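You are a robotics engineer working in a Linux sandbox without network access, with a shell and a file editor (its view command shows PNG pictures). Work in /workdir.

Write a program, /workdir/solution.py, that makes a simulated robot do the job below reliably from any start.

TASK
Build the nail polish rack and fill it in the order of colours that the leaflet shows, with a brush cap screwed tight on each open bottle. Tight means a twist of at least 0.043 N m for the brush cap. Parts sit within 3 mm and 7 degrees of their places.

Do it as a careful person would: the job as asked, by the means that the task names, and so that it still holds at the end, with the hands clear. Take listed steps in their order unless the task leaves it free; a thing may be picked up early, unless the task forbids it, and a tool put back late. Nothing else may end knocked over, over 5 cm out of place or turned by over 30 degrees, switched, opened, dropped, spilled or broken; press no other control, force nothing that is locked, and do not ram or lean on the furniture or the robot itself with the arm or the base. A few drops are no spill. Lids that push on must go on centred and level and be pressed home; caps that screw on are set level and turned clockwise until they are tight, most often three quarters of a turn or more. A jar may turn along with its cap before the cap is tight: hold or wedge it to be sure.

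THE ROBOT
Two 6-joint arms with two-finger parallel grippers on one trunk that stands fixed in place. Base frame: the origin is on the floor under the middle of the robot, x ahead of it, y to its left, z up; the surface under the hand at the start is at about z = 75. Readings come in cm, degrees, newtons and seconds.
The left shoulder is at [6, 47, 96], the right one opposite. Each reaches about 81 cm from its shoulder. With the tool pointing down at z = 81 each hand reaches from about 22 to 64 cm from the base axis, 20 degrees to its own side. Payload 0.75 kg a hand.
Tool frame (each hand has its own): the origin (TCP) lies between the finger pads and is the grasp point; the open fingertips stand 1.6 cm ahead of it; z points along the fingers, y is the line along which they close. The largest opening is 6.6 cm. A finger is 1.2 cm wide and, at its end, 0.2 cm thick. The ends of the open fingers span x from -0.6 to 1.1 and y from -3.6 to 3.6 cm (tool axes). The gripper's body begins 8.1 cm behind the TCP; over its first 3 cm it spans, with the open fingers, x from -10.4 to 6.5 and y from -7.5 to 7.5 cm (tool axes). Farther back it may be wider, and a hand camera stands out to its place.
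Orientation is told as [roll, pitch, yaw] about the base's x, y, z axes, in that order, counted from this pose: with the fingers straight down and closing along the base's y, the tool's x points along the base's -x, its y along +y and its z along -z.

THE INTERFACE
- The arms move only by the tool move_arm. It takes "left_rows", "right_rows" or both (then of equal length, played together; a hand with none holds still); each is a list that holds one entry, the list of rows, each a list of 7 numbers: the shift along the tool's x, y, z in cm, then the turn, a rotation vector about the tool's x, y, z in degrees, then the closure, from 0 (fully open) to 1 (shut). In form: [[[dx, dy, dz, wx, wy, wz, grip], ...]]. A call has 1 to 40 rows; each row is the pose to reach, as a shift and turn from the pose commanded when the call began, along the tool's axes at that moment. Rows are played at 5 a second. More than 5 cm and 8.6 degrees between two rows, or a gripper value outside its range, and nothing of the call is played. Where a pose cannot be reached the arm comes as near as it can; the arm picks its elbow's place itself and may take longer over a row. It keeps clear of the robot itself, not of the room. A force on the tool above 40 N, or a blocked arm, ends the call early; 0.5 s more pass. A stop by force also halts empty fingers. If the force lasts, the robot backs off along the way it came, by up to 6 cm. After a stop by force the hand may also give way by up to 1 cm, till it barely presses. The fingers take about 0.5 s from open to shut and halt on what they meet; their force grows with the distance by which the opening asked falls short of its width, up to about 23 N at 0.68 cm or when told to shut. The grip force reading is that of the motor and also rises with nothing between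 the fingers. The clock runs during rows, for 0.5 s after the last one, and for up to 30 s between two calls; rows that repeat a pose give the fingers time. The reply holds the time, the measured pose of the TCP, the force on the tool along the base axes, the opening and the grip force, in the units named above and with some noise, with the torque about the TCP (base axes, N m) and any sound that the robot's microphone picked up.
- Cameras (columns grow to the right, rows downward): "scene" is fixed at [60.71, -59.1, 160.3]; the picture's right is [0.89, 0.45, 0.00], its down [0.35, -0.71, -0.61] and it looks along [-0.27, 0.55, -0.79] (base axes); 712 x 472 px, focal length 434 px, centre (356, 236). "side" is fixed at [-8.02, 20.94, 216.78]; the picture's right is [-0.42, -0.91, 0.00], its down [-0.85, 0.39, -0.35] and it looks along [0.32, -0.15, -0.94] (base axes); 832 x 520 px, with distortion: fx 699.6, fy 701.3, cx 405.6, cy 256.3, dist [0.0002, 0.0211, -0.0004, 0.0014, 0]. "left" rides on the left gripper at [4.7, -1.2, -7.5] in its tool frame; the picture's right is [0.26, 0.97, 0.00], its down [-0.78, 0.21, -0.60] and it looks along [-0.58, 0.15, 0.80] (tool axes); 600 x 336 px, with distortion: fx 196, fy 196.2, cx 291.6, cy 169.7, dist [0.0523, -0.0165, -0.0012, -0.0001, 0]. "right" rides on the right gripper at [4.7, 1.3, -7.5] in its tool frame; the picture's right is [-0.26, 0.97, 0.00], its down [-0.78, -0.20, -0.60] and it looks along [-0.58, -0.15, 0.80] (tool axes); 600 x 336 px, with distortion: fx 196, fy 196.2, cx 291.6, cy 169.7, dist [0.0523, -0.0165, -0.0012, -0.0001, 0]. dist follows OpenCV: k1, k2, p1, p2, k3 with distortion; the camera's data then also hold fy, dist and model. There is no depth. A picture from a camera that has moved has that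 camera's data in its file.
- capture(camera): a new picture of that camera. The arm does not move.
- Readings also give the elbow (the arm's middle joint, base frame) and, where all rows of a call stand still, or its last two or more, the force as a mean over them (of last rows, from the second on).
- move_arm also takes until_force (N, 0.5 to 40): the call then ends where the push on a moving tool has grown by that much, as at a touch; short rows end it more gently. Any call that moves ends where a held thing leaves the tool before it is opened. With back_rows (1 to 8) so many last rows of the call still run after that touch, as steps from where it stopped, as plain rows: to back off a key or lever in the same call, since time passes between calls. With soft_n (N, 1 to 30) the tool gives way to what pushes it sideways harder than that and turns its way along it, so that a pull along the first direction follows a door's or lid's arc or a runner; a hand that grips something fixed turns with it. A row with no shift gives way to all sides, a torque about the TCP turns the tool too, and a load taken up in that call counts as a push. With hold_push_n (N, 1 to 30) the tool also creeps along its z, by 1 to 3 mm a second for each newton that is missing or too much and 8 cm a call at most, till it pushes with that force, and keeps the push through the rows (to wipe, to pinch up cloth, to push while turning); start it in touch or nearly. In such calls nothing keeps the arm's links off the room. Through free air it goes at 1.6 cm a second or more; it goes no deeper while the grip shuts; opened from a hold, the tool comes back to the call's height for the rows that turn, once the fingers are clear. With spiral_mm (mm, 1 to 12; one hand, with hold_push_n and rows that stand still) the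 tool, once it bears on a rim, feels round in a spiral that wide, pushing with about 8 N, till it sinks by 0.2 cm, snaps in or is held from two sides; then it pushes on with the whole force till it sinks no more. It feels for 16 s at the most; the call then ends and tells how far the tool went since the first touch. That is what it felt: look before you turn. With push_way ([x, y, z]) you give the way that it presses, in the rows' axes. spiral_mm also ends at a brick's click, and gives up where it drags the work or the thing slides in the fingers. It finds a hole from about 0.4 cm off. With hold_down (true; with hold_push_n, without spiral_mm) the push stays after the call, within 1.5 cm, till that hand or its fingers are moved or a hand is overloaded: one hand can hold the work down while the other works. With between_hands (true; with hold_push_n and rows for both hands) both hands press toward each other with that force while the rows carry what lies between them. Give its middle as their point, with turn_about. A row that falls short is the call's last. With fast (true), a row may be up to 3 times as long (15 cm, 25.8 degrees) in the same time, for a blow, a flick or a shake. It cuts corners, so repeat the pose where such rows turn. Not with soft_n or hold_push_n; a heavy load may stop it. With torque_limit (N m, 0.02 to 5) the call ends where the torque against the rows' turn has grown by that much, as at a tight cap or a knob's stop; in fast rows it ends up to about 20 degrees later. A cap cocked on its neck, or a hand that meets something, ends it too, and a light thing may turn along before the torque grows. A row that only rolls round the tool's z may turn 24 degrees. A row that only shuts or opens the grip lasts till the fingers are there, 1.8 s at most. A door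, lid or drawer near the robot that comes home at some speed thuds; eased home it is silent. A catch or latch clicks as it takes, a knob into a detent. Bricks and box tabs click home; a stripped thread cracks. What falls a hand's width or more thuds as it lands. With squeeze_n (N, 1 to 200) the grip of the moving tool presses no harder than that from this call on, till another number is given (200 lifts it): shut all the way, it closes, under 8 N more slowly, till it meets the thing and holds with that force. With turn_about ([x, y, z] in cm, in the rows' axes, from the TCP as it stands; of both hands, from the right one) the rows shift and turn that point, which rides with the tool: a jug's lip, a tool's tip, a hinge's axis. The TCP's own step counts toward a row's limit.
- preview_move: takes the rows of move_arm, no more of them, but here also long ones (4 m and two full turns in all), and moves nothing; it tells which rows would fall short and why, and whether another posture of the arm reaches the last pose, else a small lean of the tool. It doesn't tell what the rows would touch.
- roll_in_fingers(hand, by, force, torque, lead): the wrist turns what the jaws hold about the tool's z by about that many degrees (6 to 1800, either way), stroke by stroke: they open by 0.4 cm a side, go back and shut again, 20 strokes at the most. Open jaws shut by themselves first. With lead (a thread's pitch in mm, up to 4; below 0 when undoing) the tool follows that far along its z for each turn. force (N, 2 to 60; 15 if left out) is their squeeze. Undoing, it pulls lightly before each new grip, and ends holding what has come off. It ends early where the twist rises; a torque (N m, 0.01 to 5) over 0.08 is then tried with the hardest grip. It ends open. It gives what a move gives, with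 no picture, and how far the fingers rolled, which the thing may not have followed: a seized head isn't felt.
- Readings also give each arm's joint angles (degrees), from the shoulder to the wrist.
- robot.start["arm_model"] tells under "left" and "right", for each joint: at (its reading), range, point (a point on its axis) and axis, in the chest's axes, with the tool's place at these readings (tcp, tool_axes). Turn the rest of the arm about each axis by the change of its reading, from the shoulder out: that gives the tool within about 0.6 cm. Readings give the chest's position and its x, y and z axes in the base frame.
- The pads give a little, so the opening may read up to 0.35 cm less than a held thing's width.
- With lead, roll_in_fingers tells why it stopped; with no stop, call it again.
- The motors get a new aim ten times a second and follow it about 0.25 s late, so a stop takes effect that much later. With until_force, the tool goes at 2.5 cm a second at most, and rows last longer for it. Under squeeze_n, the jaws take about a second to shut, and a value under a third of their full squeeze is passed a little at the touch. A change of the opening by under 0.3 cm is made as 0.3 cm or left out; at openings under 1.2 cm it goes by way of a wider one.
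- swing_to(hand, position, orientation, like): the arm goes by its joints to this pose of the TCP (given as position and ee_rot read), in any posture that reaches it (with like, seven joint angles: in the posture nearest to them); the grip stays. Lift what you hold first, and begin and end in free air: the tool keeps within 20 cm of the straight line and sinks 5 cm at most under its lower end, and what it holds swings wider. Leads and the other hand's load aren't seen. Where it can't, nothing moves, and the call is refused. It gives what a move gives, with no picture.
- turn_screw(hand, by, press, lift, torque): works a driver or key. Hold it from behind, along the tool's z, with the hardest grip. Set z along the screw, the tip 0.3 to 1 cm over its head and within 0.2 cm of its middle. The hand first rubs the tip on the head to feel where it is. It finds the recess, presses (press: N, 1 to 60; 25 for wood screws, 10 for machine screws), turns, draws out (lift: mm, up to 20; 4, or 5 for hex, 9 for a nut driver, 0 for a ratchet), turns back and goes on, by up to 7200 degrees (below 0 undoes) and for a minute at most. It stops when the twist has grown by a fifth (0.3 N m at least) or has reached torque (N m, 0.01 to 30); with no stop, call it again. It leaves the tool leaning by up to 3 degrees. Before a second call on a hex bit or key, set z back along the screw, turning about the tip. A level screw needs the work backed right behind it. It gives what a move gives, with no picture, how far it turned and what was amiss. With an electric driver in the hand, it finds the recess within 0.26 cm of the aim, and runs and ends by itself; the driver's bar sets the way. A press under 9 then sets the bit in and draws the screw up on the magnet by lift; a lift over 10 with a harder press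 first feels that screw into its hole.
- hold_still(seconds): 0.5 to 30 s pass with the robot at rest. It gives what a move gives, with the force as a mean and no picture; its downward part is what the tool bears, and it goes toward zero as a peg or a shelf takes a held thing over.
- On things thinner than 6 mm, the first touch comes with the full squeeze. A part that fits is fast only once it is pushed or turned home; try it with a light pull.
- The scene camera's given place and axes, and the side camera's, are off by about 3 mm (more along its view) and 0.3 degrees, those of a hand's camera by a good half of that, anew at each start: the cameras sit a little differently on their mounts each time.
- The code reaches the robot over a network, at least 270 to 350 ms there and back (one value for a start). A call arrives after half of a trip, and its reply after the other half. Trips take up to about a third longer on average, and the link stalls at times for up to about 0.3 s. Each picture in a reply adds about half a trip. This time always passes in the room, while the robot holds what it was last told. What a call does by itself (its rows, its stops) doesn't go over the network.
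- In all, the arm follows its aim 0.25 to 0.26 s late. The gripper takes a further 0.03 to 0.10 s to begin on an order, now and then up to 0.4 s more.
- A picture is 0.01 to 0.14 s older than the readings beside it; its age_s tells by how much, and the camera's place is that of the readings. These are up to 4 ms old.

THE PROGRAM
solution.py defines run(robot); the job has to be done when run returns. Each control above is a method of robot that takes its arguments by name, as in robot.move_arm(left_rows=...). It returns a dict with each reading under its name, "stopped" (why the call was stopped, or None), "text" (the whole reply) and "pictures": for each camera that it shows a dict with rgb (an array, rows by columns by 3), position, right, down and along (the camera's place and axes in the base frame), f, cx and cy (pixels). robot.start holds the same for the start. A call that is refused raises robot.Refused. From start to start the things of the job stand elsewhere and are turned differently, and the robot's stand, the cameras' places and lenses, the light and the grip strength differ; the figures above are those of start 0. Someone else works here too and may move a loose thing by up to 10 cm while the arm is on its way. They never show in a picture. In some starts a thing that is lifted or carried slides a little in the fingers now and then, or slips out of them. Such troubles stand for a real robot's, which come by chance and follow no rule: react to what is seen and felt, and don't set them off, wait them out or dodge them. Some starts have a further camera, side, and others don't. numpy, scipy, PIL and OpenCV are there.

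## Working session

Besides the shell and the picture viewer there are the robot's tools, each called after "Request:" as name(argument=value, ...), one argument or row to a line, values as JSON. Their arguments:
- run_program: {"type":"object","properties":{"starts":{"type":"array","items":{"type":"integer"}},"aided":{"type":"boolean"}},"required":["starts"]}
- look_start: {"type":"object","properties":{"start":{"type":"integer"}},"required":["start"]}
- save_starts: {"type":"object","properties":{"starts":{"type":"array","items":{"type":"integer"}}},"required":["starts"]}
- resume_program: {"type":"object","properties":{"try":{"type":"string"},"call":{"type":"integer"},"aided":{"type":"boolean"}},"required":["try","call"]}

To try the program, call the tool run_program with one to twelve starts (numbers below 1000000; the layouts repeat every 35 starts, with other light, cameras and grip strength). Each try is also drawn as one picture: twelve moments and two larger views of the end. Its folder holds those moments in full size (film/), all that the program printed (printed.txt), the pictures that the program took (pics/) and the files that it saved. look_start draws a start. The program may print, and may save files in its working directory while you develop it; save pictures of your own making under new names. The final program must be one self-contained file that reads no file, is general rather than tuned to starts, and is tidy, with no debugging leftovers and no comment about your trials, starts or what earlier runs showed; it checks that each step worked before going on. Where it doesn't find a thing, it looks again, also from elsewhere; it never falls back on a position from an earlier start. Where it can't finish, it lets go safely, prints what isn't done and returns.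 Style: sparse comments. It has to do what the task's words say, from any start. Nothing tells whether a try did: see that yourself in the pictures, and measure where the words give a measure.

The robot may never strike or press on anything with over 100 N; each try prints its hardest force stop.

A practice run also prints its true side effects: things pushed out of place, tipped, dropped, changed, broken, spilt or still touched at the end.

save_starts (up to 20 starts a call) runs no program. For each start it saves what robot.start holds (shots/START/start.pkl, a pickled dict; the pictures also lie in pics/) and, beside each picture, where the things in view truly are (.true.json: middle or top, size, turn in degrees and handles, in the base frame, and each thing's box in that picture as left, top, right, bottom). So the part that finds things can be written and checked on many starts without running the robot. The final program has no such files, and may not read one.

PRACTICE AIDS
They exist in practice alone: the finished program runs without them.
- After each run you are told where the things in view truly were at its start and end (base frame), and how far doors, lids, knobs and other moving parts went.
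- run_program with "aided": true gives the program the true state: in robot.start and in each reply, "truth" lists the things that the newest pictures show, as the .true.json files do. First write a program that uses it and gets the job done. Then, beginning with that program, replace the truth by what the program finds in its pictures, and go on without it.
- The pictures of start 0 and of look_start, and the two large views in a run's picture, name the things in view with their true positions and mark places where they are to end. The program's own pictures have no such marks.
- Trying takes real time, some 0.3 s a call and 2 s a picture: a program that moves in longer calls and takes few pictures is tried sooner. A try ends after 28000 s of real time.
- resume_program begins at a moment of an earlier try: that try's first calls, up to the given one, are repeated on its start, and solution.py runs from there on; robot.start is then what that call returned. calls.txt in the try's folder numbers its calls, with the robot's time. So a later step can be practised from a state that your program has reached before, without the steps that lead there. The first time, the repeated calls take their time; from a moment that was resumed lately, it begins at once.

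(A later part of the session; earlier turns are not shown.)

```bash
cd /workdir; ls; wc -l parts/*.py
```

```text
build.py
dev.py
lc
lg
lib.py
lst.py
mont.py
old
ov.py
parts
parts_040
parts_041
parts_048
parts_049
pics
plot.py
py
resume.txt
runs
shots
solution.py
src
start0
sub.py
t.py
v
   191 parts/a_math.py
   177 parts/b_shapes.py
    58 parts/c_gripper.py
   181 parts/d_filter.py
    56 parts/d_palette.py
   262 parts/e_vision.py
   261 parts/f_arm.py
   286 parts/g_world.py
    70 parts/h_find.py
   183 parts/h_small.py
    58 parts/h_space.py
   302 parts/i_plan.py
   231 parts/j_handle.py
   241 parts/k_survey.py
    92 parts/l_site.py
   130 parts/m_screw.py
   252 parts/n_job.py
  3031 total
```

```bash
cd /workdir; for s in 47 51 53 55 57 81; do echo "=== $s"; ./lg 049_start$s 'REVERSED|ends|TROUBLE|trouble|wrong way|has moved' | cut -c1-220 | head -40; done
```

```text
=== 47
 ends .84 42.15 .72 -24.41
 ends .83 40.65 .68 -24.45
 ends .66 -28.17 .85 41.19
 REVERSED
 ends .85 41.81 .69 -26.65
 ends .83 39.76 .63 -45.30
 ends .83 36.99 .62 -44.16
 ends .61 -45.31 .84 43.76
 REVERSED
 ends .79 42.39 .63 -33.24
 ends .79 42.40 .63 -34.71
 ends .73 45.68 .61 -20.28
 ends .72 47.64 .60 -18.37
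 ends .60 -23.63 .69 38.24
 REVERSED
 ends .78 41.46 .62 -38.49
 ends .77 37.41 .62 -32.56
 ends .33 -13.29 .33 -24.54
 ends .31 -13.75 .32 -13.37
 ends .84 38.37 .61 -46.07
 ends .78 41.25 .64 -31.59
 ends .78 40.39 .63 -35.89
 ends .71 47.22 .59 -18.88
 ends .72 45.15 .60 -19.03
 ends .71 50.93 .58 -23.44
 ends .69 47.73 .55 -20.18
 ends .76 39.74 .63 -30.34
 ends .78 40.07 .63 -32.69
 ends .34 -14.26 .34 -16.48
 ends .34 -14.36 .36 -18.15
 ends .78 40.45 .65 -25.35
 ends .72 47.11 .60 -18.51
 ends .71 46.00 .61 -17.38
 ends .72 44.34 .57 -17.98
 ends .69 48.82 .55 -19.31
 ends .37 -13.72 .35 -14.36
 ends .30 -15.74 .32 -18.63
 ends .71 50.45 .55 -25.41
TROUBLE the tier does not take the yellow bottle 467
== ck 467 trouble t=961 cpu=40
=== 51
 ends .93 27.58 .71 -45.38
 ends .94 31.27 .71 -45.16
 ends .96 33.35 .70 -47.86
 ends .98 56.59 .79 -16.56
 ends .98 58.99 .82 -14.50
 ends .72 -16.56 .95 52.77
 REVERSED
 ends .97 56.06 .74 -20.59
 ends .93 38.91 .78 -47.54
 ends .94 37.75 .77 -47.49
 ends .93 34.52 .72 -45.49
 ends .94 37.70 .79 -46.27
 ends .92 38.26 .69 -41.05
 ends .92 37.33 .69 -40.25
 ends .89 38.22 .66 -45.67
TROUBLE the tier has slipped out of the fingers 233
== ck 233 trouble t=495 cpu=24
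TROUBLE the tier is not where it was 248
== ck 248 trouble t=532 cpu=25
 ends .03 -6.03 .00 .00
 ends .17 5.79 .00 .00
TROUBLE the cap is not where it was 559
== ck 559 trouble t=1117 cpu=40
 ends .03 -15.04 .02 -19.62
 ends .04 -12.96 .04 -14.13
 ends .25 .00 .31 .00
 ends .28 .00 .30 -.01
 ends .27 .00 .39 .97
 ends .90 5.52 .75 -14.38
 ends .90 5.52 .74 -17.01
 ends .91 6.32 .76 -15.70
 ends .68 -5.48 .67 .00
 ends .73 -.83 .56 -3.12
 ends .91 .00 .74 5.93
 ends .67 -.36 .61 4.00
 ends .81 9.25 .62 -7.51
 ends .65 .00 .46 -11.51
 ends .67 .00 .55 -7.14
 ends .73 .00 .57 -3.03
 ends .95 6.00 .64 -11.17
=== 53
 ends .84 51.13 .71 -19.44
 ends .64 9.95 .63 -17.78
 ends .67 -25.79 .84 46.81
 REVERSED
 ends .83 50.57 .70 -17.01
 ends .90 52.70 .76 -26.10
 ends .91 52.85 .78 -26.22
 ends .76 -27.97 .89 53.84
 REVERSED
 ends .92 53.07 .76 -26.68
 ends .94 56.42 .80 -23.83
 ends .94 56.30 .81 -27.33
 ends .93 56.57 .80 -26.25
 ends .88 46.60 .67 -29.69
 ends .88 48.09 .63 -34.50
 ends .87 40.80 .68 -30.19
TROUBLE the tier is not where it was 226
== ck 226 trouble t=479 cpu=25
TROUBLE the red bottle is not where it was 612
== ck 612 trouble t=1251 cpu=51
 ends .88 -.05 .69 .00
 ends .89 -3.02 .54 -9.85
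 ends .90 .00 .68 .78
 ends .48 .00 .60 7.09
 REVERSED
TROUBLE the cap is held the wrong way round 629
== ck 629 trouble t=1292 cpu=54
 ends .65 3.81 .91 .00
 ends .61 4.08 .53 .00
 ends .61 5.98 .60 .00
 ends .65 .00 .79 -4.89
 ends .52 -12.00 .94 12.00
 REVERSED
TROUBLE the cap has moved 652
== ck 652 trouble t=1348 cpu=57
 ends .78 19.68 .61 -16.64
 ends .70 21.99 .60 -18.42
 ends .57 22.14 .36 -22.00
 ends .76 13.59 .64 -14.39
 ends .77 13.53 .51 -19.51
=== 55
 ends .90 59.48 .75 -5.75
 ends .90 59.61 .76 -5.73
 ends .72 -18.83 .91 58.79
 REVERSED
 ends .89 59.03 .75 -7.47
 ends .87 35.16 .81 .38
 ends .88 40.48 .78 -8.48
 ends .74 -21.86 .88 41.52
 REVERSED
 ends .88 39.99 .75 -20.96
 ends .89 12.36 .68 -55.24
 ends .90 20.32 .68 -55.42
 ends .90 34.06 .72 -52.41
 ends .91 39.89 .69 -57.01
 ends .84 33.24 .69 -22.65
 ends .85 41.10 .65 -37.57
 ends .85 41.53 .67 -27.69
 ends .84 46.19 .66 -35.58
 ends .87 12.00 .72 1.00
 ends .74 12.00 .54 -4.94
 ends .77 12.00 .51 -11.08
 ends .85 12.00 .59 -12.00
 ends .85 12.00 .61 -12.00
 ends .80 12.00 .52 -12.00
 ends .71 12.00 .48 -12.00
 ends .76 -8.81 .71 .00
 ends .92 -2.64 .44 -4.18
 ends .71 .00 .45 -4.10
 ends .62 .00 .23 -5.96
 ends .50 -5.58 .43 -3.09
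 ends .56 .00 .34 -6.14
 ends .68 .00 .51 -2.30
 ends .67 .00 .45 -5.99
 ends .90 12.00 .56 -12.00
 ends .89 .00 .59 -11.27
 ends .80 -2.00 .50 -10.52
 ends .88 8.00 .48 -2.00
 ends .85 20.00 .60 -13.10
 ends .82 .00 .48 -10.52
 ends .79 .00 .51 -24.00
=== 57
 ends .93 45.86 .78 2.67
 ends .94 45.93 .77 -6.77
 ends .93 45.88 .76 1.50
 ends .87 24.50 .66 -41.05
 ends .86 22.42 .66 -38.64
 ends .86 20.34 .71 -41.40
 ends .86 23.32 .68 -40.74
 ends .91 56.46 .73 -32.41
 ends .91 55.61 .71 -36.07
 ends .90 55.69 .70 -33.15
 ends .93 48.07 .81 -5.06
 ends .94 48.05 .80 -4.89
 ends .92 48.11 .81 -1.05
 ends .88 1.86 .71 .00
 ends .78 .75 .43 -11.72
 ends .77 -.01 .47 -12.00
 ends .71 2.60 .49 -7.53
 ends .71 5.83 .53 -9.23
 ends .59 .00 .54 -5.31
 ends .67 .00 .59 -9.18
 ends .48 .00 .46 -2.31
 ends .67 .00 .55 -.18
 ends .84 12.00 .52 -12.00
 ends .83 10.00 .57 -2.00
 ends .83 6.00 .47 -12.00
 ends .76 6.00 .43 -12.00
 ends .78 10.00 .60 -14.00
 ends .78 .00 .59 -18.60
 ends .76 .00 .58 -18.71
 ends .80 .00 .45 6.14
 ends .79 .00 .61 4.13
 ends .91 12.00 .62 -1.00
 ends .67 12.00 .63 .00
 ends .87 12.00 .52 -10.59
 ends .85 2.00 .50 -12.00
 ends .78 .00 .51 -7.55
 ends .75 4.00 .47 -7.35
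 ends .86 6.00 .63 -7.56
 ends .91 5.65 .64 .00
 ends .81 3.78 .53 -4.74
=== 81
 ends .92 37.16 .79 -6.89
 ends .91 34.85 .80 -7.80
 ends .87 48.60 .77 -.01
 ends .85 48.33 .76 -1.17
 ends .80 7.39 .84 48.04
 REVERSED
 ends .85 50.15 .77 .45
 ends .91 36.27 .79 -4.96
 ends .91 36.15 .79 -6.00
 ends .90 43.90 .72 -55.25
 ends .89 44.42 .70 -59.37
 ends .73 -16.53 .72 -11.02
 ends .66 -8.17 .70 -14.89
 ends .90 31.03 .82 -5.00
 ends .92 35.73 .73 -5.87
 ends .89 43.93 .69 -57.27
 ends .89 44.42 .70 -58.47
 ends .86 2.54 .70 -31.98
 ends .82 .69 .65 -39.83
 ends .69 -13.54 .64 1.22
 ends .85 -5.91 .74 -18.20
 ends .78 6.76 .39 1.50
 ends .60 8.86 .51 -8.06
 ends .94 19.01 .70 -23.25
 ends .63 7.29 .57 -8.85
 ends .39 -4.70 .74 8.54
 REVERSED
 ends .50 -9.73 .73 8.76
 REVERSED
 ends .24 -1.07 .21 -16.14
 ends .27 -1.48 .21 -20.98
 ends .59 5.39 .52 -7.30
 ends .89 42.63 .71 -56.61
 ends .90 42.45 .71 -55.89
 ends .77 -2.83 .61 -10.29
 ends .85 -5.31 .67 -18.93
 ends .74 -11.71 .83 -7.01
 ends .48 -1.72 .42 -1.19
 ends .44 -1.47 .38 .00
 ends .85 -4.64 .61 -22.91
```

```bash
cd /workdir; cat parts/g_world.py
```

```text
# ---------------------------------------------------------------- the room, and ways through it

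ROOM = np.array([solid((15, 140), both(120), (TABLE - 20, TABLE)), solid((-40, 17.8), both(61), (70, 83.2)),
                 *(rod(6.5, (83, 100), *shoulder[:2]) for shoulder in SHOULDER.values())])
END_FOR_END = pose(rx(180), CAP_LENGTH * UP)
PARKED = {'left': np.array([8.0, -20, 115, 0, 80, 0]), 'right': np.array([-8.0, -20, 115, 0, 80, 0])}


def limb(a, b, radius):
    return pose(frame(b - a, UP + 0.01 * EY), a), np.array([rod(radius, (-radius, norm(b - a) + radius))])


def forearm_skin(arm, q):
    elbow, wrist = links(q)[2][2:4]
    middle = elbow + np.linspace(0, 1, 7)[:, None] * (wrist - elbow)
    return apply(arm.mount, (middle[:, None] + 3.5 * np.vstack([np.eye(3), -np.eye(3)])).reshape(-1, 3))


def arm_skin(arm, q, tool_points):
    return np.vstack([apply(arm.pose_of(q), tool_points), forearm_skin(arm, q)])


def joint_room(q):
    """Degrees left to the nearest limit."""
    return -np.inf if q is None else min((q - JOINT_LOW).min(), (JOINT_HIGH - q).min())


class World:
    def __init__(self, robot):
        self.robot, self.known = robot, Filter()
        self.arms = {name: Arm(robot, self.known, name) for name in SHOULDER}
        self.things, self.unseen, self.kept_free = [], [], []
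        self.middle, self.edge = None, 0.0
        left, right = self.arms.values()
        left.other, right.other = right, left

    def add(self, kind, shape, T, spread, colour=None):
        self.things.append(Thing(self.known, kind, shape, T, spread, colour))
        return self.things[-1]

    def expect(self, kind, shape, near, colour=None):
        """Add a thing that is yet to be found."""
        thing = self.add(kind, shape, NOWHERE, ROUGHLY, colour)
        thing.last_seen = near
        return thing

    def all(self, kind):
        return [t for t in self.things if t.kind == kind]

    def loose(self):
        return [t for t in self.things if t.kind in ('side', 'tier', 'bottle', 'cap') and not t.place and not t.missing]

    def nearest_first(self, point):
        return sorted(self.arms.values(), key=lambda arm: norm(point - SHOULDER[arm.name]))

    def body_of(self, arm, stance=None, width=None):
        stance = stance or arm.stance
        shoulder, _, elbow, wrist = apply(arm.mount, links(stance.q)[2][:4])
        return [(arm.pose_at(stance), gripper_solids(arm.width if width is None else width)),
                limb(shoulder, elbow, 4.5), limb(elbow, wrist, 3.5)]

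    def obstacles(self, arm=None, without=()):
        placed = [(pose(), ROOM)] + self.unseen + [(t.T, t.shape.solids) for t in self.things if t not in without]
        return Solids(placed + (self.body_of(arm.other) if arm else []))

    def scenery(self, arms, thing):
        bodies = [part for arm in arms for part in self.body_of(arm)]
        caps = [(t.T, t.shape.solids[np.equal(t.shape.paints, 2)]) for t in self.things if t.shape.paints and t is not thing]
        platform = pose(), np.array([solid((-40, self.edge), both(61), (70, 83.2))])
        return Scenery([(t.T, t.shape.solids) for t in self.things] + bodies + [(pose(), ROOM[1:])], bodies + caps + [platform])

    def blockers(self, view, thing=None):
        fresh = view.arm is None or view.stance is view.arm.stance
        return self.scenery([arm for arm in self.arms.values() if fresh and arm is not view.arm], thing)

    def raised(self, arm, q, height, back=0.0):
        T = arm.pose_of(q)
        home = unit((SHOULDER[arm.name] - T[:3, 3]) * (1, 1, 0))
        for inward in (0, 0.15, 0.4, 0.8, 1.5):
            found = arm.solve(shift(height * UP + (height * inward + back) * home) @ T)
            if joint_room(found) > -4:
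                return found
        return q - np.array([0, 1.2 * height, 0, 0, 0, 0])

    def route(self, arm, goal):
        """Joint angles to go through so that the arm and what it holds stay clear of everything, or None."""
        solids = self.obstacles(arm, [arm.held])
        points = gripper_skin(arm.width)[::2]
        if arm.held:
            points = np.vstack([points, apply(arm.held.local, arm.held.shape.skin)])

        def room(q):
            skin = arm_skin(arm, q, points)
            over_table = (arm.pose_of(q)[0, 3] - self.edge) / 2 if arm.held else 3.0
            return min(solids.distance(skin, 3.0).min(), over_table)

        ends = [(arm.pose_of(q)[:3, 3], min(room(q), 2.5) - 0.25) for q in (arm.q, goal)]

        def shortfall(a, b):
            far, turned = gap(forward(a), forward(b))
            worst = 0.0
            for s in np.linspace(0, 1, int(max(far / 1.5, turned / 8, np.abs(b - a).max() / 8)) + 3)[1:]:
                q = a + (b - a) * s
                at = arm.pose_of(q)[:3, 3]
                worst = max(worst, min(2.5, *(least + 0.25 * norm(at - p) for p, least in ends)) - room(q))
            return worst

        low, high = sorted(p[2] for p, _ in ends)
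        best = (np.inf, None)
        levels = (low + 3, high + 3, high + 6, high + 10, high + 15, high + 22, high + 30)
        for back, level in [(0, None), *itertools.product((0, 8, 16), levels)]:
            stops = [arm.q, goal]
            if level is not None:
                stops[1:1] = [self.raised(arm, q, max(level - p[2], 0), back) for q, (p, _) in zip(stops, ends)]
            worst = max(shortfall(a, b) for a, b in zip(stops, stops[1:]))
            if worst < best[0]:
                best = (worst, stops[1:])
            if worst == 0:
                break
        return best[1] if best[0] < 1.5 else None

    def go(self, arm, goal, speed=1.0):
        q = goal if goal.ndim == 1 else arm.solve(goal)
        if joint_room(q) < -5:
            raise Failed('a pose is out of reach')
        if np.abs(q - arm.q).max() < 0.3:
            return
        other = arm.other
        stops = self.route(arm, q) if self.apart(arm, q) > 3 else None
        if stops is None and not self.parked(other):
            self.park(other)
        stops = stops or self.route(arm, q)
        if stops is None:
            raise Failed('there is no free way')
        if arm.sweep(stops, speed)['stopped']:
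            raise Failed('the arm was stopped on its way')

    def apart(self, arm, q):
        """How far the arm would be from the other one."""
        return Solids(self.body_of(arm.other)).distance(arm_skin(arm, q, gripper_skin(arm.width)), 8).min()

    def parked(self, arm):
        return np.abs(arm.q - PARKED[arm.name]).max() < 6

    def park(self, arm):
        if not self.parked(arm):
            stops = self.route(arm, PARKED[arm.name])
            if stops is None or arm.sweep(stops)['stopped']:
                raise Failed('an arm cannot be drawn back')

    def open_up(self, arm):
        """Open the fingers wide, once they are clear of everything."""
        if arm.grip > 0:
            if self.obstacles(arm).distance(apply(arm.T, gripper_skin(OPEN))).min() < 1.5:
                self.go(arm, self.raised(arm, arm.q, 8))
            arm.open_to(OPEN)

    def viewpoint(self, arm, solids, target, distance, direction, roll, room=3.0):
        """Joint angles that put the arm's camera at a distance and direction from a point, or None."""
        ray = -unit(np.asarray(direction, float))
        away = unit((target - SHOULDER[arm.name]) * (1, 1, 0))
        aim = frame(np.array([-0.4, -0.14 * np.sign(arm.eye[1, 3]), 1]), -EX)
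        R = frame(ray, away + 0.3 * UP) @ rz(roll) @ aim.T
        q = arm.solve(pose(R, target - distance * ray - R @ arm.eye[:3, 3]))
        if joint_room(q) < 0 or solids.distance(arm_skin(arm, q, gripper_skin(arm.width)), room + 1).min() < room:
            return None
        return q

    def vantage(self, arm, thing, also=()):
        """Joint angles from which the arm's camera best pins a thing down, together with other views."""
        solids, view = self.obstacles(arm, [arm.held]), copy.copy(arm.view)
        blockers, view.arm, T = self.scenery([arm.other], thing), None, thing.T
        points = thing.shape.skin[::len(thing.shape.skin) // 20]
        moves = np.vstack([adjoint(shift(-p))[:3] for p in points])

        def information(view):
            sight = Sight(view, thing.shape.edges[::2], inv(view.T) @ T, blockers)
            if sight.count < 8:
                return np.zeros((6, 6))
            J = sight.lay(np.zeros(6))[2]
            H = J.T @ (J * sight.share[:, None]) * min(1, 12 / sight.count)
            depth = np.r_[unit(inv(sight.seen)[:3, 3] - points.mean(0)), 0, 0, 0]
            return H - np.outer(H @ depth, H @ depth) / (depth @ H @ depth + 1)

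        known = np.diag([4, 4, 4, 0.02, 0.02, 0.02]) + sum(information(other) for other in also)

        def cost(q):
            view.given = arm.pose_of(q) @ arm.eye
            return np.log(dots(moves @ np.linalg.inv(known + information(view)), moves).mean()) + np.abs(q - arm.q).max() / 400

        def is_new(q):
            return all(other.arm is not arm or norm((arm.pose_of(q) @ arm.eye - other.T)[:3, 3]) > 9 for other in also)

        found = [(cost(arm.q) - 0.3, arm.q)] if self.apart(arm, arm.q) > 4 and is_new(arm.q) else []
        for distance, around, up in itertools.product((15, 20, 26), range(0, 360, 30), (8, 22, 38, 55)):
            direction = heading(around + 2 * up) + np.tan(up * RAD) * UP
            for roll in (0, 60, -60, 120, -120, 180):
                q = self.viewpoint(arm, solids, thing.middle, distance, direction, roll)
                if q is not None and self.apart(arm, q) > 4 and is_new(q):
                    found.append((cost(q), q))
                    break
        return [q for _, q in sorted(found, key=lambda f: f[0])]

    def turn_to(self, arm, thing, also=()):
        """Bring the arm's camera to see a thing, without making the other arm move."""
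        for q in self.vantage(arm, thing, also)[:5]:
            stops = [] if q is arm.q else self.route(arm, q)
            if stops is not None:
                return not stops or not arm.sweep(stops)['stopped']
        return False

    def find_fingers(self, arm, view):
        """Refine where the camera sits on the hand."""
        match = fit(self.known, arm, finger_edges(), [View.unmasked(view)])
        if match and match.support > 0.6:
            believe(self.known, match)
            view.mask_fingers()

    def match(self, thing, views):
        match = fit(self.known, thing, thing.shape.edges, views, self.blockers, thing.likeness)
        if match and thing.kind == 'bottle' and match.support < 0.6 and match.blur < 3.5 and match.total > 40:
            # Seen at a slant, the glass mirrors the table and loses its colour.
            plain = fit(self.known, thing, thing.shape.edges, views, self.blockers)
            log('      plain', match.support, plain.support)  #dbg
            plain.support -= 0.15
            return max(match, plain, key=lambda m: m.support)
        if match and thing.kind == 'cap':
            # A cap looks much the same end for end, but for its brush.
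            thing.reframe(END_FOR_END)
            other = fit(self.known, thing, thing.shape.edges, views, self.blockers, thing.likeness)
            log('      ends', match.support, match.brush(), other and other.support, other and other.brush())  #dbg
            if other and other.brush() > max(match.brush(), 0) + 4 and other.support > match.support:
                log('      REVERSED')  #dbg
                return other
            thing.reframe(END_FOR_END)
        return match

    def track(self, thing, views, margin=0.0, fewest=12):
        """Refine a thing's pose. True if it was found, False if it is not there, None if it is out of sight."""
        match = self.match(thing, views)
        if match is None or match.total < fewest:
            return None
        found = bool(match.support > thing.least_support + margin and match.surprise < 45)
        log('     ', str(thing), 'b%.1f n%d s%.2f x%.0f' % (match.blur, match.total, match.support, match.surprise), '' if found else 'NO')  #dbg
        snap(self, thing, match, found)  #dbg
        if found:
            believe(self.known, match)
        return found

    def settle(self, thing, guesses, spread, views, least=None):
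        """Try a thing at several poses and keep the one that fits best. True if any does."""
        tried = []
        for T in guesses:
            thing.put(T, spread)
            match = fit(self.known, thing, thing.shape.edges, views, self.blockers, thing.likeness)
            if match and match.total > 12:
                tried.append((match.merit, T, match))
        _, T, match = max(tried, key=lambda t: t[0], default=(0, thing.T, None))
        thing.put(T, spread)
        log('     settle', str(thing), np.array([t[0] for t in tried]))  #dbg
        if match is None or match.support < (least or thing.least_support):
            return False
        believe(self.known, match)
        return True

    def fixed_views(self):
        names = [name for name in self.robot.start['pictures'] if name not in self.arms]
        return [View(self.robot.capture(camera=name)['pictures'][name]) for name in names]

    def look(self, *arms, but=None):
        """New pictures, in which the trays and the rack show where the cameras are."""
        views = [arm.look() for arm in arms]
        marks = self.all('base') + self.all('tray') + [t for t in self.all('side') + self.all('tier') if t.place]
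        missed = [m for m in marks if m is not but and self.track(m, views, max(0.6 - m.least_support, 0)) is False]
        self.follow_rack([mark for mark in missed if mark.kind == 'tier'], views)
        return views

    def follow_rack(self, tiers, views):
        """Where tiers are not found, the whole rack may have been pushed."""
        before = self.known.P.copy()
        self.all('base')[0].doubt((0.4, 0.4, 0, 0, 0, 2))
        if not any([self.track(tier, views, 0.03, 60) for tier in tiers]):
            self.known.P[:] = before
        elif True: log('RACK FOLLOWED')  #dbg
```

```bash
cd /workdir; cat parts/j_handle.py parts/n_job.py
```

```text
# ---------------------------------------------------------------- taking things and putting them down

PECKS = 0.15 * np.array([(0, 0), (0, 0), (1, 0), (-1, 0), (0, 1), (0, -1)])


def confirm(world, thing, views, spread):
    """Look for a thing where it should be, then around there. Answers as World.track does."""
    found = world.track(thing, views)
    if found is False:
        before = world.known.P.copy()
        thing.doubt(spread)
        found = bool(world.track(thing, views, 0.08))
        if not found:
            world.known.P[:] = before
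    return found


def check_on(world, thing, arms, spread=(0.6, 0.6, 0.2, 3, 3, 12)):
    """New pictures that have to show a thing, unless it is out of sight."""
    views = world.look(*arms, but=thing)
    if confirm(world, thing, views, spread) is False:
        raise Lost(thing)
    return views


def descend(world, arm, thing, grasp, width, opening):
    """Go down by sight till the thing is between the fingers. Gives the tool's miss in its own axes."""
    def tool(height):
        return backed(thing.T @ grasp, height)

    world.park(arm.other)
    arm.open_to(opening)
    world.go(arm, tool(5.5))
    was = thing.T
    for height, step in ((2.0, 0.8), (0, 0.5)):
        thing.doubt((0.05, 0.05, 0.02, 0.3, 0.3, 1))
        check_on(world, thing, [arm])
        if max(np.divide(gap(was @ grasp, thing.T @ grasp), (1.0, 12))) > 1:
            raise Lost(thing, 'has moved')
        if height and norm(arm.miss(tool(5.5))) > 0.5:
            arm.line(tool(5.0))
        if not height and opening - width < 1:
            arm.trim(tool(2.0), 0.12, tries=3)
            arm.trim(tool(1.2), 0.07, tries=5)
        arm.line(tool(height), step)
    arm.trim(tool(0), 0.14, tries=3)
    log('at grasp', arm.miss(tool(0)), state(arm))  #dbg
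    return untwist(inv(arm.T) @ thing.T @ grasp)


def pinch(world, arm, thing, grasp, width, opening):
    miss = descend(world, arm, thing, grasp, width, opening)
    if norm(miss[:3]) > 0.6 or not arm.shut_on(width):
        log('missed', miss, width, arm.width)  #dbg
        arm.release(opening)
        arm.line(backed(arm.T, 5))
        thing.doubt((0.2, 0.2, 0.03, 0.1, 0.1, 2))
        raise Lost(thing, 'is not between the fingers')
    return miss


def take(world, thing, leg):
    arm, grasps, k = leg.arm, leg.start.grasps, leg.k
    miss = pinch(world, arm, thing, grasps.T[k], grasps.width[k], leg.start.opening(k)[1])
    thing.put(twist(miss * (1, 0, 1, 0, 1, 0)) @ inv(grasps.T[k]), (0.12, 0.03, 0.12, 1.2, 2.5, 4 if grasps.round[k] else 1.2), arm)
    arm.held, thing.place, thing.mirages = thing, None, []
    arm.line(shift(0, 0, 1.6) @ arm.T, 0.5)
    arm.line(backed(arm.T, 2.5))
    check_hold(world, arm, world.look(arm))
    log('in hand', untwist(thing.local @ grasps.T[k]), thing.spread_from(arm, (0, 0, 0)), arm.width)  #dbg


def fetch(world, thing, leg):
    """Move a thing into the open with a light, rough grasp. How it comes to lie there has to be seen."""
    arm, grasps, k = leg.arm, leg.start.grasps, leg.k
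    opening = leg.start.opening(k)[1]
    descend(world, arm, thing, grasps.T[k], grasps.width[k], opening)
    arm.shut_on(grasps.width[k], 10)
    log('rough', grasps.width[k], arm.width)  #dbg
    thing.hand_over(arm)
    arm.held, arm.held_width = thing, 0.6 * (arm.width > 0.6)
    tool = leg.end.goal.T @ inv(thing.local)
    arm.line(backed(arm.T, 4), 0.5)
    world.go(arm, backed(tool, 3), 0.6)
    arm.line(shift(0, 0, 0.1) @ tool, 0.4)
    let_go(arm, None, min(max(opening, arm.width + 2), OPEN))
    if not seek(world, thing, 6):
        raise Lost(thing)


def check_hold(world, arm, views):
    """See how the hand holds its thing now."""
    thing, was = arm.held, arm.held.local
    thing.doubt((0.03, 0.005, 0.03, 0.1, 0.6, 0.1))
    found = confirm(world, thing, views, (0.4, 0.02, 0.4, 1, 10, 1))
    if gap(was, thing.local)[1] > 90:
        raise Failed(f'the {thing} is held the wrong way round')
    return found


def let_go(arm, holder, opening):
    thing, arm.held = arm.held, None
    thing.hand_over(holder)
    arm.release(opening)
    arm.line(backed(arm.T, 5), 0.6)
    thing.doubt((0.1, 0.1, 0.1, 1.5, 1.5, 1))


class Setter:
    """A hand that sets its thing into a place by sight and by touch, watched by the other hand where it is tight."""

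    def __init__(self, world, leg):
        self.world, self.leg, self.place = world, leg, leg.end.goal
        self.arm, self.thing, self.eyes = leg.arm, leg.arm.held, [leg.arm]
        self.top, self.lead = max(self.place.mouths, default=0), self.place.lead

    def tool(self, height, aside=(0, 0)):
        return shift(aside[0], aside[1], height) @ self.place.T @ inv(self.thing.local)

    def offset(self):
        return self.place.offset(self.thing, self.lead)

    def call_other(self):
        called = self.world.turn_to(self.arm.other, self.thing, [eye.view for eye in self.eyes])
        self.eyes = [self.arm, self.arm.other] if called else [self.arm]
        return called

    def observe(self, tries=1):
        """Look at the thing and its place, from so many sides at the most. True if the thing showed."""
        world, holder = self.world, self.place.holder
        for attempt in range(tries if self.place.mouths else 1):
            if attempt and not self.call_other():
                break
            if self.thing.kind == 'side' and holder.kind == 'base':
                views = check_on(world, holder, self.eyes, (0.6, 0.6, 0, 0, 0, 4))
            else:
                views = world.look(*self.eyes)
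            if holder and holder.kind == 'bottle':
                world.track(holder, views)
            if check_hold(world, self.arm, views):
                return True
        return False

    def check_room(self):
        """A thing that has slid in the fingers calls for another pose of the hand."""
        if max(np.divide(gap(inv(self.thing.local), self.leg.end.grasps.T[self.leg.k]), (0.5, 8))) > 1:
            self.leg = ends_for_held(self.world, self.arm, [self.place])[0]
            log('slid', self.leg.cost)  #dbg
            if self.leg.cost == np.inf:
                raise Failed(f'the {self.thing} has slid in the fingers')

    def press(self, to, aside, force, sway=0.0):
        before = self.offset()[2]
        self.arm.press(self.tool(to, aside), apply(self.thing.T, self.lead), force, sway, sway * self.place.twirl)
        log('press', to, force, sway, self.offset(), state(self.arm))  #dbg
        return before - self.offset()[2]

    def is_past(self, mouth):
        return self.offset()[2] < mouth - min(0.4, mouth / 2)

    def peck(self, mouth, aside):
        self.arm.trim(self.tool(mouth + 0.3, aside), 0.08, apply(self.thing.local, self.lead), weights=(1, 1, 0.3))
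        log('near', self.offset())  #dbg
        self.press(mouth - 0.5, aside, 0, self.place.sway)
        return self.is_past(mouth)

    def enter(self, mouth, aside):
        """Lead the thing past one rim. True if it went in."""
        self.lead = self.place.lead + (self.top - mouth) * UP
        self.arm.line(self.tool(mouth + 0.3, aside), 0.4)
        if mouth < self.top:
            self.observe()
            log('brush', self.place.offset(self.thing), self.offset())  #dbg
            return norm(self.place.offset(self.thing)[:2]) < 0.6 and any(self.peck(mouth, aside + 0.8 * more) for more in PECKS)
        self.peck(mouth, aside)
        for force in (1.5, 2.5):
            if not self.is_past(mouth):
                self.press(self.offset()[2] - 0.2, aside, force, 0.2)
        return self.is_past(mouth)

    def sink(self):
        tight = bool(self.place.mouths)
        force = 1.0 * tight
        while self.offset()[2] > 0.05 and force < (6 if tight else 3):
            sway = 0.15 * (tight and force > 1 and self.offset()[2] > 0.2)
            if self.press(max(self.offset()[2] - 0.4, -0.15), self.offset(), force, sway) < 0.1:
                force += 2
        self.arm.line(self.arm.T, free=False)

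    def is_in(self):
        """A bottle drops the last bit by itself."""
        if self.place.mouths:
            return self.place.holds(self.thing, 0.3 * (self.thing.kind == 'bottle'))
        return self.offset()[2] < self.place.slack

    def run(self):
        world, arm, thing, place = self.world, self.arm, self.thing, self.place
        self.check_room()
        world.go(arm, self.tool(self.top + 3))
        self.observe()
        for attempt, aside in enumerate(PECKS[:4 if thing.kind == 'bottle' else None] @ place.T[:2, :2].T):
            self.check_room()
            arm.line(self.tool(self.top + 0.9), 0.5)
            if place.mouths and (len(self.eyes) == 1 and (thing.kind != 'bottle' or attempt) or attempt == 2):
                self.call_other()
            if not self.observe(3) and place.mouths:
                raise Failed(f'the {thing} cannot be made out in the fingers')
            log('hover', place.offset(thing), thing.spread_from(place.holder or arm, place.lead))  #dbg
            if all(self.enter(mouth, aside) for mouth in place.mouths):
                self.sink()
            thing.doubt((0.05, 0.01, 0.05, 0.5, 2, 0.5))
            self.observe(1 if thing.kind == 'cap' else 3)
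            log('sunk', place.offset(thing), gap(thing.T, place.T)[1], place.rise(thing))  #dbg
            if self.is_in():
                return self.finish()
            arm.line(self.tool(self.top + 0.5, self.offset()), 0.3)
        arm.line(self.tool(self.top + 3))
        raise Lost(place.holder, f'does not take the {thing}') if place.final else Failed(f'the {thing} does not come to rest')

    def finish(self):
        thing, place = self.thing, self.place
        let_go(self.arm, place.holder, self.leg.end.opening(self.leg.k)[1])
        thing.place = place if place.final else None
        found = confirm(self.world, thing, self.world.look(*self.eyes, but=thing), (0.6, 0.6, 0.3, 5, 5, 12))
        # A black cap may not show among the others; the fingers will feel for it.
        if found is False and not (thing.kind == 'cap' and place.final):
            raise Lost(thing)
        if place.final and not place.holds(thing):
            raise Lost(thing, 'does not sit right')


# ---------------------------------------------------------------- the job

DOUBTFUL = 12


def straighten(cap):
    """A cap is round: roll its frame so that the grasps of a lying one lie level."""
    if cap.kind == 'cap' and abs(cap.T[2, 2]) < 0.8:
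        cap.put(cap.T @ pose(rz(np.arctan2(-cap.T[2, 1], -cap.T[2, 0]) / RAD)), (0.15, 0.15, 0.1, 2, 2, 2))


def is_open(bottle):
    return bottle.shape is BOTTLE[False] or not bottle.tight


class Job:
    def __init__(self, robot):
        self.world = World(robot)
        self.order, self.shunned, self.lost = {}, [], []

    @property
    def base(self):
        return self.world.all('base')[0]

    def persist(self, step, *args, tries=6):
        """Do a step; after a mishap, free the hands, find what is lost and try again. Gives None if it cannot be done."""
        met = []
        for _ in range(tries):
            try:
                self.recover()
                return step(*args)
            except Failed as trouble:
                if str(trouble) not in met:
                    print(f'Trouble: {trouble}.')
                met.append(str(trouble))
                log('TROUBLE', str(trouble), self.world.robot.n)  #dbg
                if isinstance(trouble, Lost) and trouble.thing not in self.lost:
                    self.lost.append(trouble.thing)
                checkpoint('trouble')  #dbg
                if met[-3:] == met[-1:] * 3:
                    break
        return None

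    def recover(self):
        for arm in self.world.arms.values():
            if arm.held:
                self.empty(arm)
            elif arm.grip == 1:
                arm.release(min(arm.width + 1, OPEN))
        while self.lost:
            find_again(self.world, self.lost[0])
            self.lost.pop(0)

    def empty(self, arm):
        """Draw what a hand holds straight up, and set it down at a free spot."""
        world = self.world
        if joint_room(arm.solve(shift(0, 0, 4) @ arm.T)) > -3:
            arm.line(shift(0, 0, 4) @ arm.T, 0.5)
        for hanging in (False, True):
            places = [p for group in rest_places(world, arm.held, hanging=hanging) for p in group if p.holder not in self.lost]
            legs = [leg for leg in ends_for_held(world, arm, places) if leg.cost < np.inf]
            if legs:
                return Setter(world, min(legs, key=lambda leg: leg.cost + hanging * apply(leg.end.T, leg.end.goal.lead)[2])).run()
        raise Failed(f'there is no room to set the {arm.held} down')

    def carry(self, thing, leg):
        log('LEG', str(thing), leg.arm.name, leg.cost, leg.total, 'ROUGH' * leg.start.grasps.rough, leg.end.goal.final, 'w', leg.start.grasps.width[leg.k], 'tilts', angle(leg.start.tools[leg.k][:3, 2], -UP), angle(leg.end.tools[leg.k][:3, 2], -UP), np.array([leg.start.opening(leg.k), leg.end.opening(leg.k)]).ravel(), thing.middle, angle(thing.T[:3, 2], UP))  #dbg
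        self.shunned.append((leg.arm, leg.start.tools[leg.k]))
        if leg.start.grasps.rough:
            fetch(self.world, thing, leg)
        else:
            take(self.world, thing, leg)
            Setter(self.world, leg).run()
            self.shunned.clear()
        log('END', str(thing), leg.end.goal.offset(thing), gap(thing.T, leg.end.goal.T)[1], true_of(self.world, thing))  #dbg
        checkpoint('carried ' + str(thing))  #dbg

    def set_aside(self, things):
        """Move the first of these things that can be moved to a free spot."""
        for planner, thing in itertools.product((plan, plan_fetch), things):
            straighten(thing)
            leg = planner(self.world, thing, shunned=self.shunned)
            if leg.arm:
                return self.carry(thing, leg)
        raise Lost(things[-1], 'cannot be taken')

    def neighbours(self, thing, point):
        far = {t: np.linalg.norm(apply(t.T, t.shape.skin) - point, axis=1).min() for t in self.world.loose()}
        return sorted((t for t in far if far[t] < 13 and t is not thing), key=far.get)

    def make_way(self, thing, places):
        """Move what keeps the hand from a thing or from its place; or else the thing itself, into the open."""
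        near = self.neighbours(thing, thing.middle) + self.neighbours(thing, places[0].T[:3, 3])
        for ignoring in [[t] for t in near[:4]] + [near] * (len(near) > 1):
            if plan(self.world, thing, places, self.shunned, ignoring=ignoring).total < DOUBTFUL:
                return self.set_aside(ignoring)
        leg = plan_fetch(self.world, thing, self.shunned)
        if leg.arm:
            return self.carry(thing, leg)
        return self.set_aside(near + [thing])

    def fill(self, things, places):
        """The one of these things that sits at one of these places; if none does, one is put there."""
        for attempt in range(9):
            for thing, place in itertools.product(things, places):
                if thing.place and thing.place.holder is place.holder and norm((thing.place.T - place.T)[:3, 3]) < 1:
                    return thing
                if not thing.place and place.holds(thing):
                    thing.hand_over(place.holder)
                    thing.place = place
                    return thing
            loose = [t for t in things if t in self.world.loose()]
            if not loose:
                raise Lost(next(t for t in things if not t.place), 'is missing')
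            for thing in loose:
                straighten(thing)
            legs = {t: plan(self.world, t, places, self.shunned, True) for t in loose}
            if min(leg.total for leg in legs.values()) > EXTRA_LEG + 1.5:
                legs = {t: plan(self.world, t, places, self.shunned) for t in loose}
            thing = min(loose, key=lambda t: legs[t].total)
            if legs[thing].arm:
                self.carry(thing, legs[thing])
            else:
                self.make_way(loose[attempt % len(loose)], places)
        raise Failed(f'no way was found to put the {things[0]} in its place')

    def place_base(self):
        """Drag the base to where both hands can work on it."""
        world, stuck = self.world, []
        for _ in range(10):
            site = choose_site(world, self.base, self.order, stuck)
            if site is None:
                break
            way, arm, grasp, blocking = site
            world.kept_free = [(T, BASE.solids + (0, 0, 0, 2, 2, 0, 0)) for T in way]
            if not blocking:
                drag(world, self.base, arm, grasp, way[-1])
                checkpoint('dragged')  #dbg
            elif any(planner(world, thing).arm for planner in (plan, plan_fetch) for thing in blocking):
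                self.set_aside(blocking)
            else:
                stuck += blocking
        world.kept_free = []

    def set_sides(self):
        if not any(thing.holder is self.base for thing in self.world.things):
            self.place_base()
        slots = [side_places(self.base, x) for x in both(SLOT_X)]
        slots.sort(key=lambda places: -norm(places[0].T[:3, 3] - SHOULDER['left']))
        return [self.fill(self.world.all('side'), places) for places in slots]

    def set_tiers(self):
        """Front to back, as the fingers need the room behind each tier."""
        return {row: self.fill(self.world.all('tier'), tier_places(self.base, row)) for row in (-1, 0, 1)}

    def set_bottle(self, bottle):
        row, column = self.order[bottle.colour]
        return self.fill([bottle], bottle_places(self.set_tiers()[row], row, column))

    def close(self, bottle):
        world, bottle.tight = self.world, False
        self.set_bottle(bottle)
        try:
            if bottle.shape is BOTTLE[False] and not any(cap.place and cap.holder is bottle for cap in world.all('cap')):
                if all(cap.place for cap in world.all('cap')):
                    world.expect('cap', CAP, world.middle + HEAP)
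                self.fill(world.all('cap'), cap_places(bottle))
                bottle.turned = 0.0
            screw(world, bottle)
        except Failed:
            self.lost += [bottle] + [cap for cap in world.all('cap') if cap.holder is bottle]
            raise
        bottle.tight = True
        checkpoint('screwed')  #dbg

    def build(self):
        """The leaflet's steps: the sides, the tiers, the bottles from the back row to the front, the caps."""
        def rank(bottle):
            row, column = self.order[bottle.colour]
            pocket = apply(self.base.T, pocket_pose(row, column)[:3, 3])
            return -row, bottle.shape is BOTTLE[True], -norm(pocket - SHOULDER['right'])

        if not (self.persist(self.set_sides, tries=10) and self.persist(self.set_tiers, tries=10)):
            return
        bottles = sorted(self.world.all('bottle'), key=rank)
        for bottle in bottles * 2:
            if not bottle.place:
                self.persist(self.set_bottle, bottle)
        for bottle in sorted(bottles, key=lambda b: self.order[b.colour][0]):
            if bottle.place and is_open(bottle):
                self.persist(self.close, bottle)

    def inspect(self):
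        """Look over the bottles in the rack once more."""
        world, bottles, views = self.world, [b for b in self.world.all('bottle') if b.place], []
        arm = world.nearest_first(self.base.at)[0]
        world.open_up(arm)
        world.park(arm.other)
        for bottle in bottles[::3]:
            if world.turn_to(arm, bottle, views):
                views += world.look(arm)
        for bottle in bottles:
            bottle.doubt((0.05, 0.05, 0.1, 1, 1, 1))
            if confirm(world, bottle, views, (0.3, 0.3, 0.6, 8, 8, 8)) is False or not bottle.place.holds(bottle):
                self.lost.append(bottle)
        log('inspected', [str(t) for t in self.lost])  #dbg
        self.recover()

    def undone(self):
        if not self.order:
            return ['nothing has been built']
        things = self.world.things
        return ([f'the {t} is not in its place' for t in things if t.kind in ('side', 'tier', 'bottle') and not t.place]
                + [f'the {t} has no tight cap' for t in things if is_open(t) and not t.missing])

    def withdraw(self):
        for arm in self.world.arms.values():
            self.world.park(arm)
        return True

    def lay_down(self):
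        """The last resort: lower what is still held till it touches, and let go."""
        for arm in self.world.arms.values():
            if arm.held:
                hull = apply(arm.held.T, arm.held.shape.skin)
                arm.line(shift(0, 0, (ground(self.world, hull) - hull[:, 2]).max()) @ arm.T, 0.4, until_force=8)
                let_go(arm, None, min(arm.width + 1.5, OPEN))
        self.withdraw()

    def do(self):
        self.order = survey(self.world)
        checkpoint('surveyed')  #dbg
        for _ in range(3):
            self.build()
            self.persist(self.inspect, tries=2)
            if not self.undone():
                break
        self.persist(self.withdraw)


def run(robot):
    job = Job(robot)
    try:
        job.do()
    except Failed as trouble:
        print(f'Stopped: {trouble}.')
    finally:
        with contextlib.suppress(Failed):
            job.lay_down()
    print(f'Not done: {"; ".join(job.undone())}.' if job.undone() else 'The rack is built and filled, and all caps are tight.')
```

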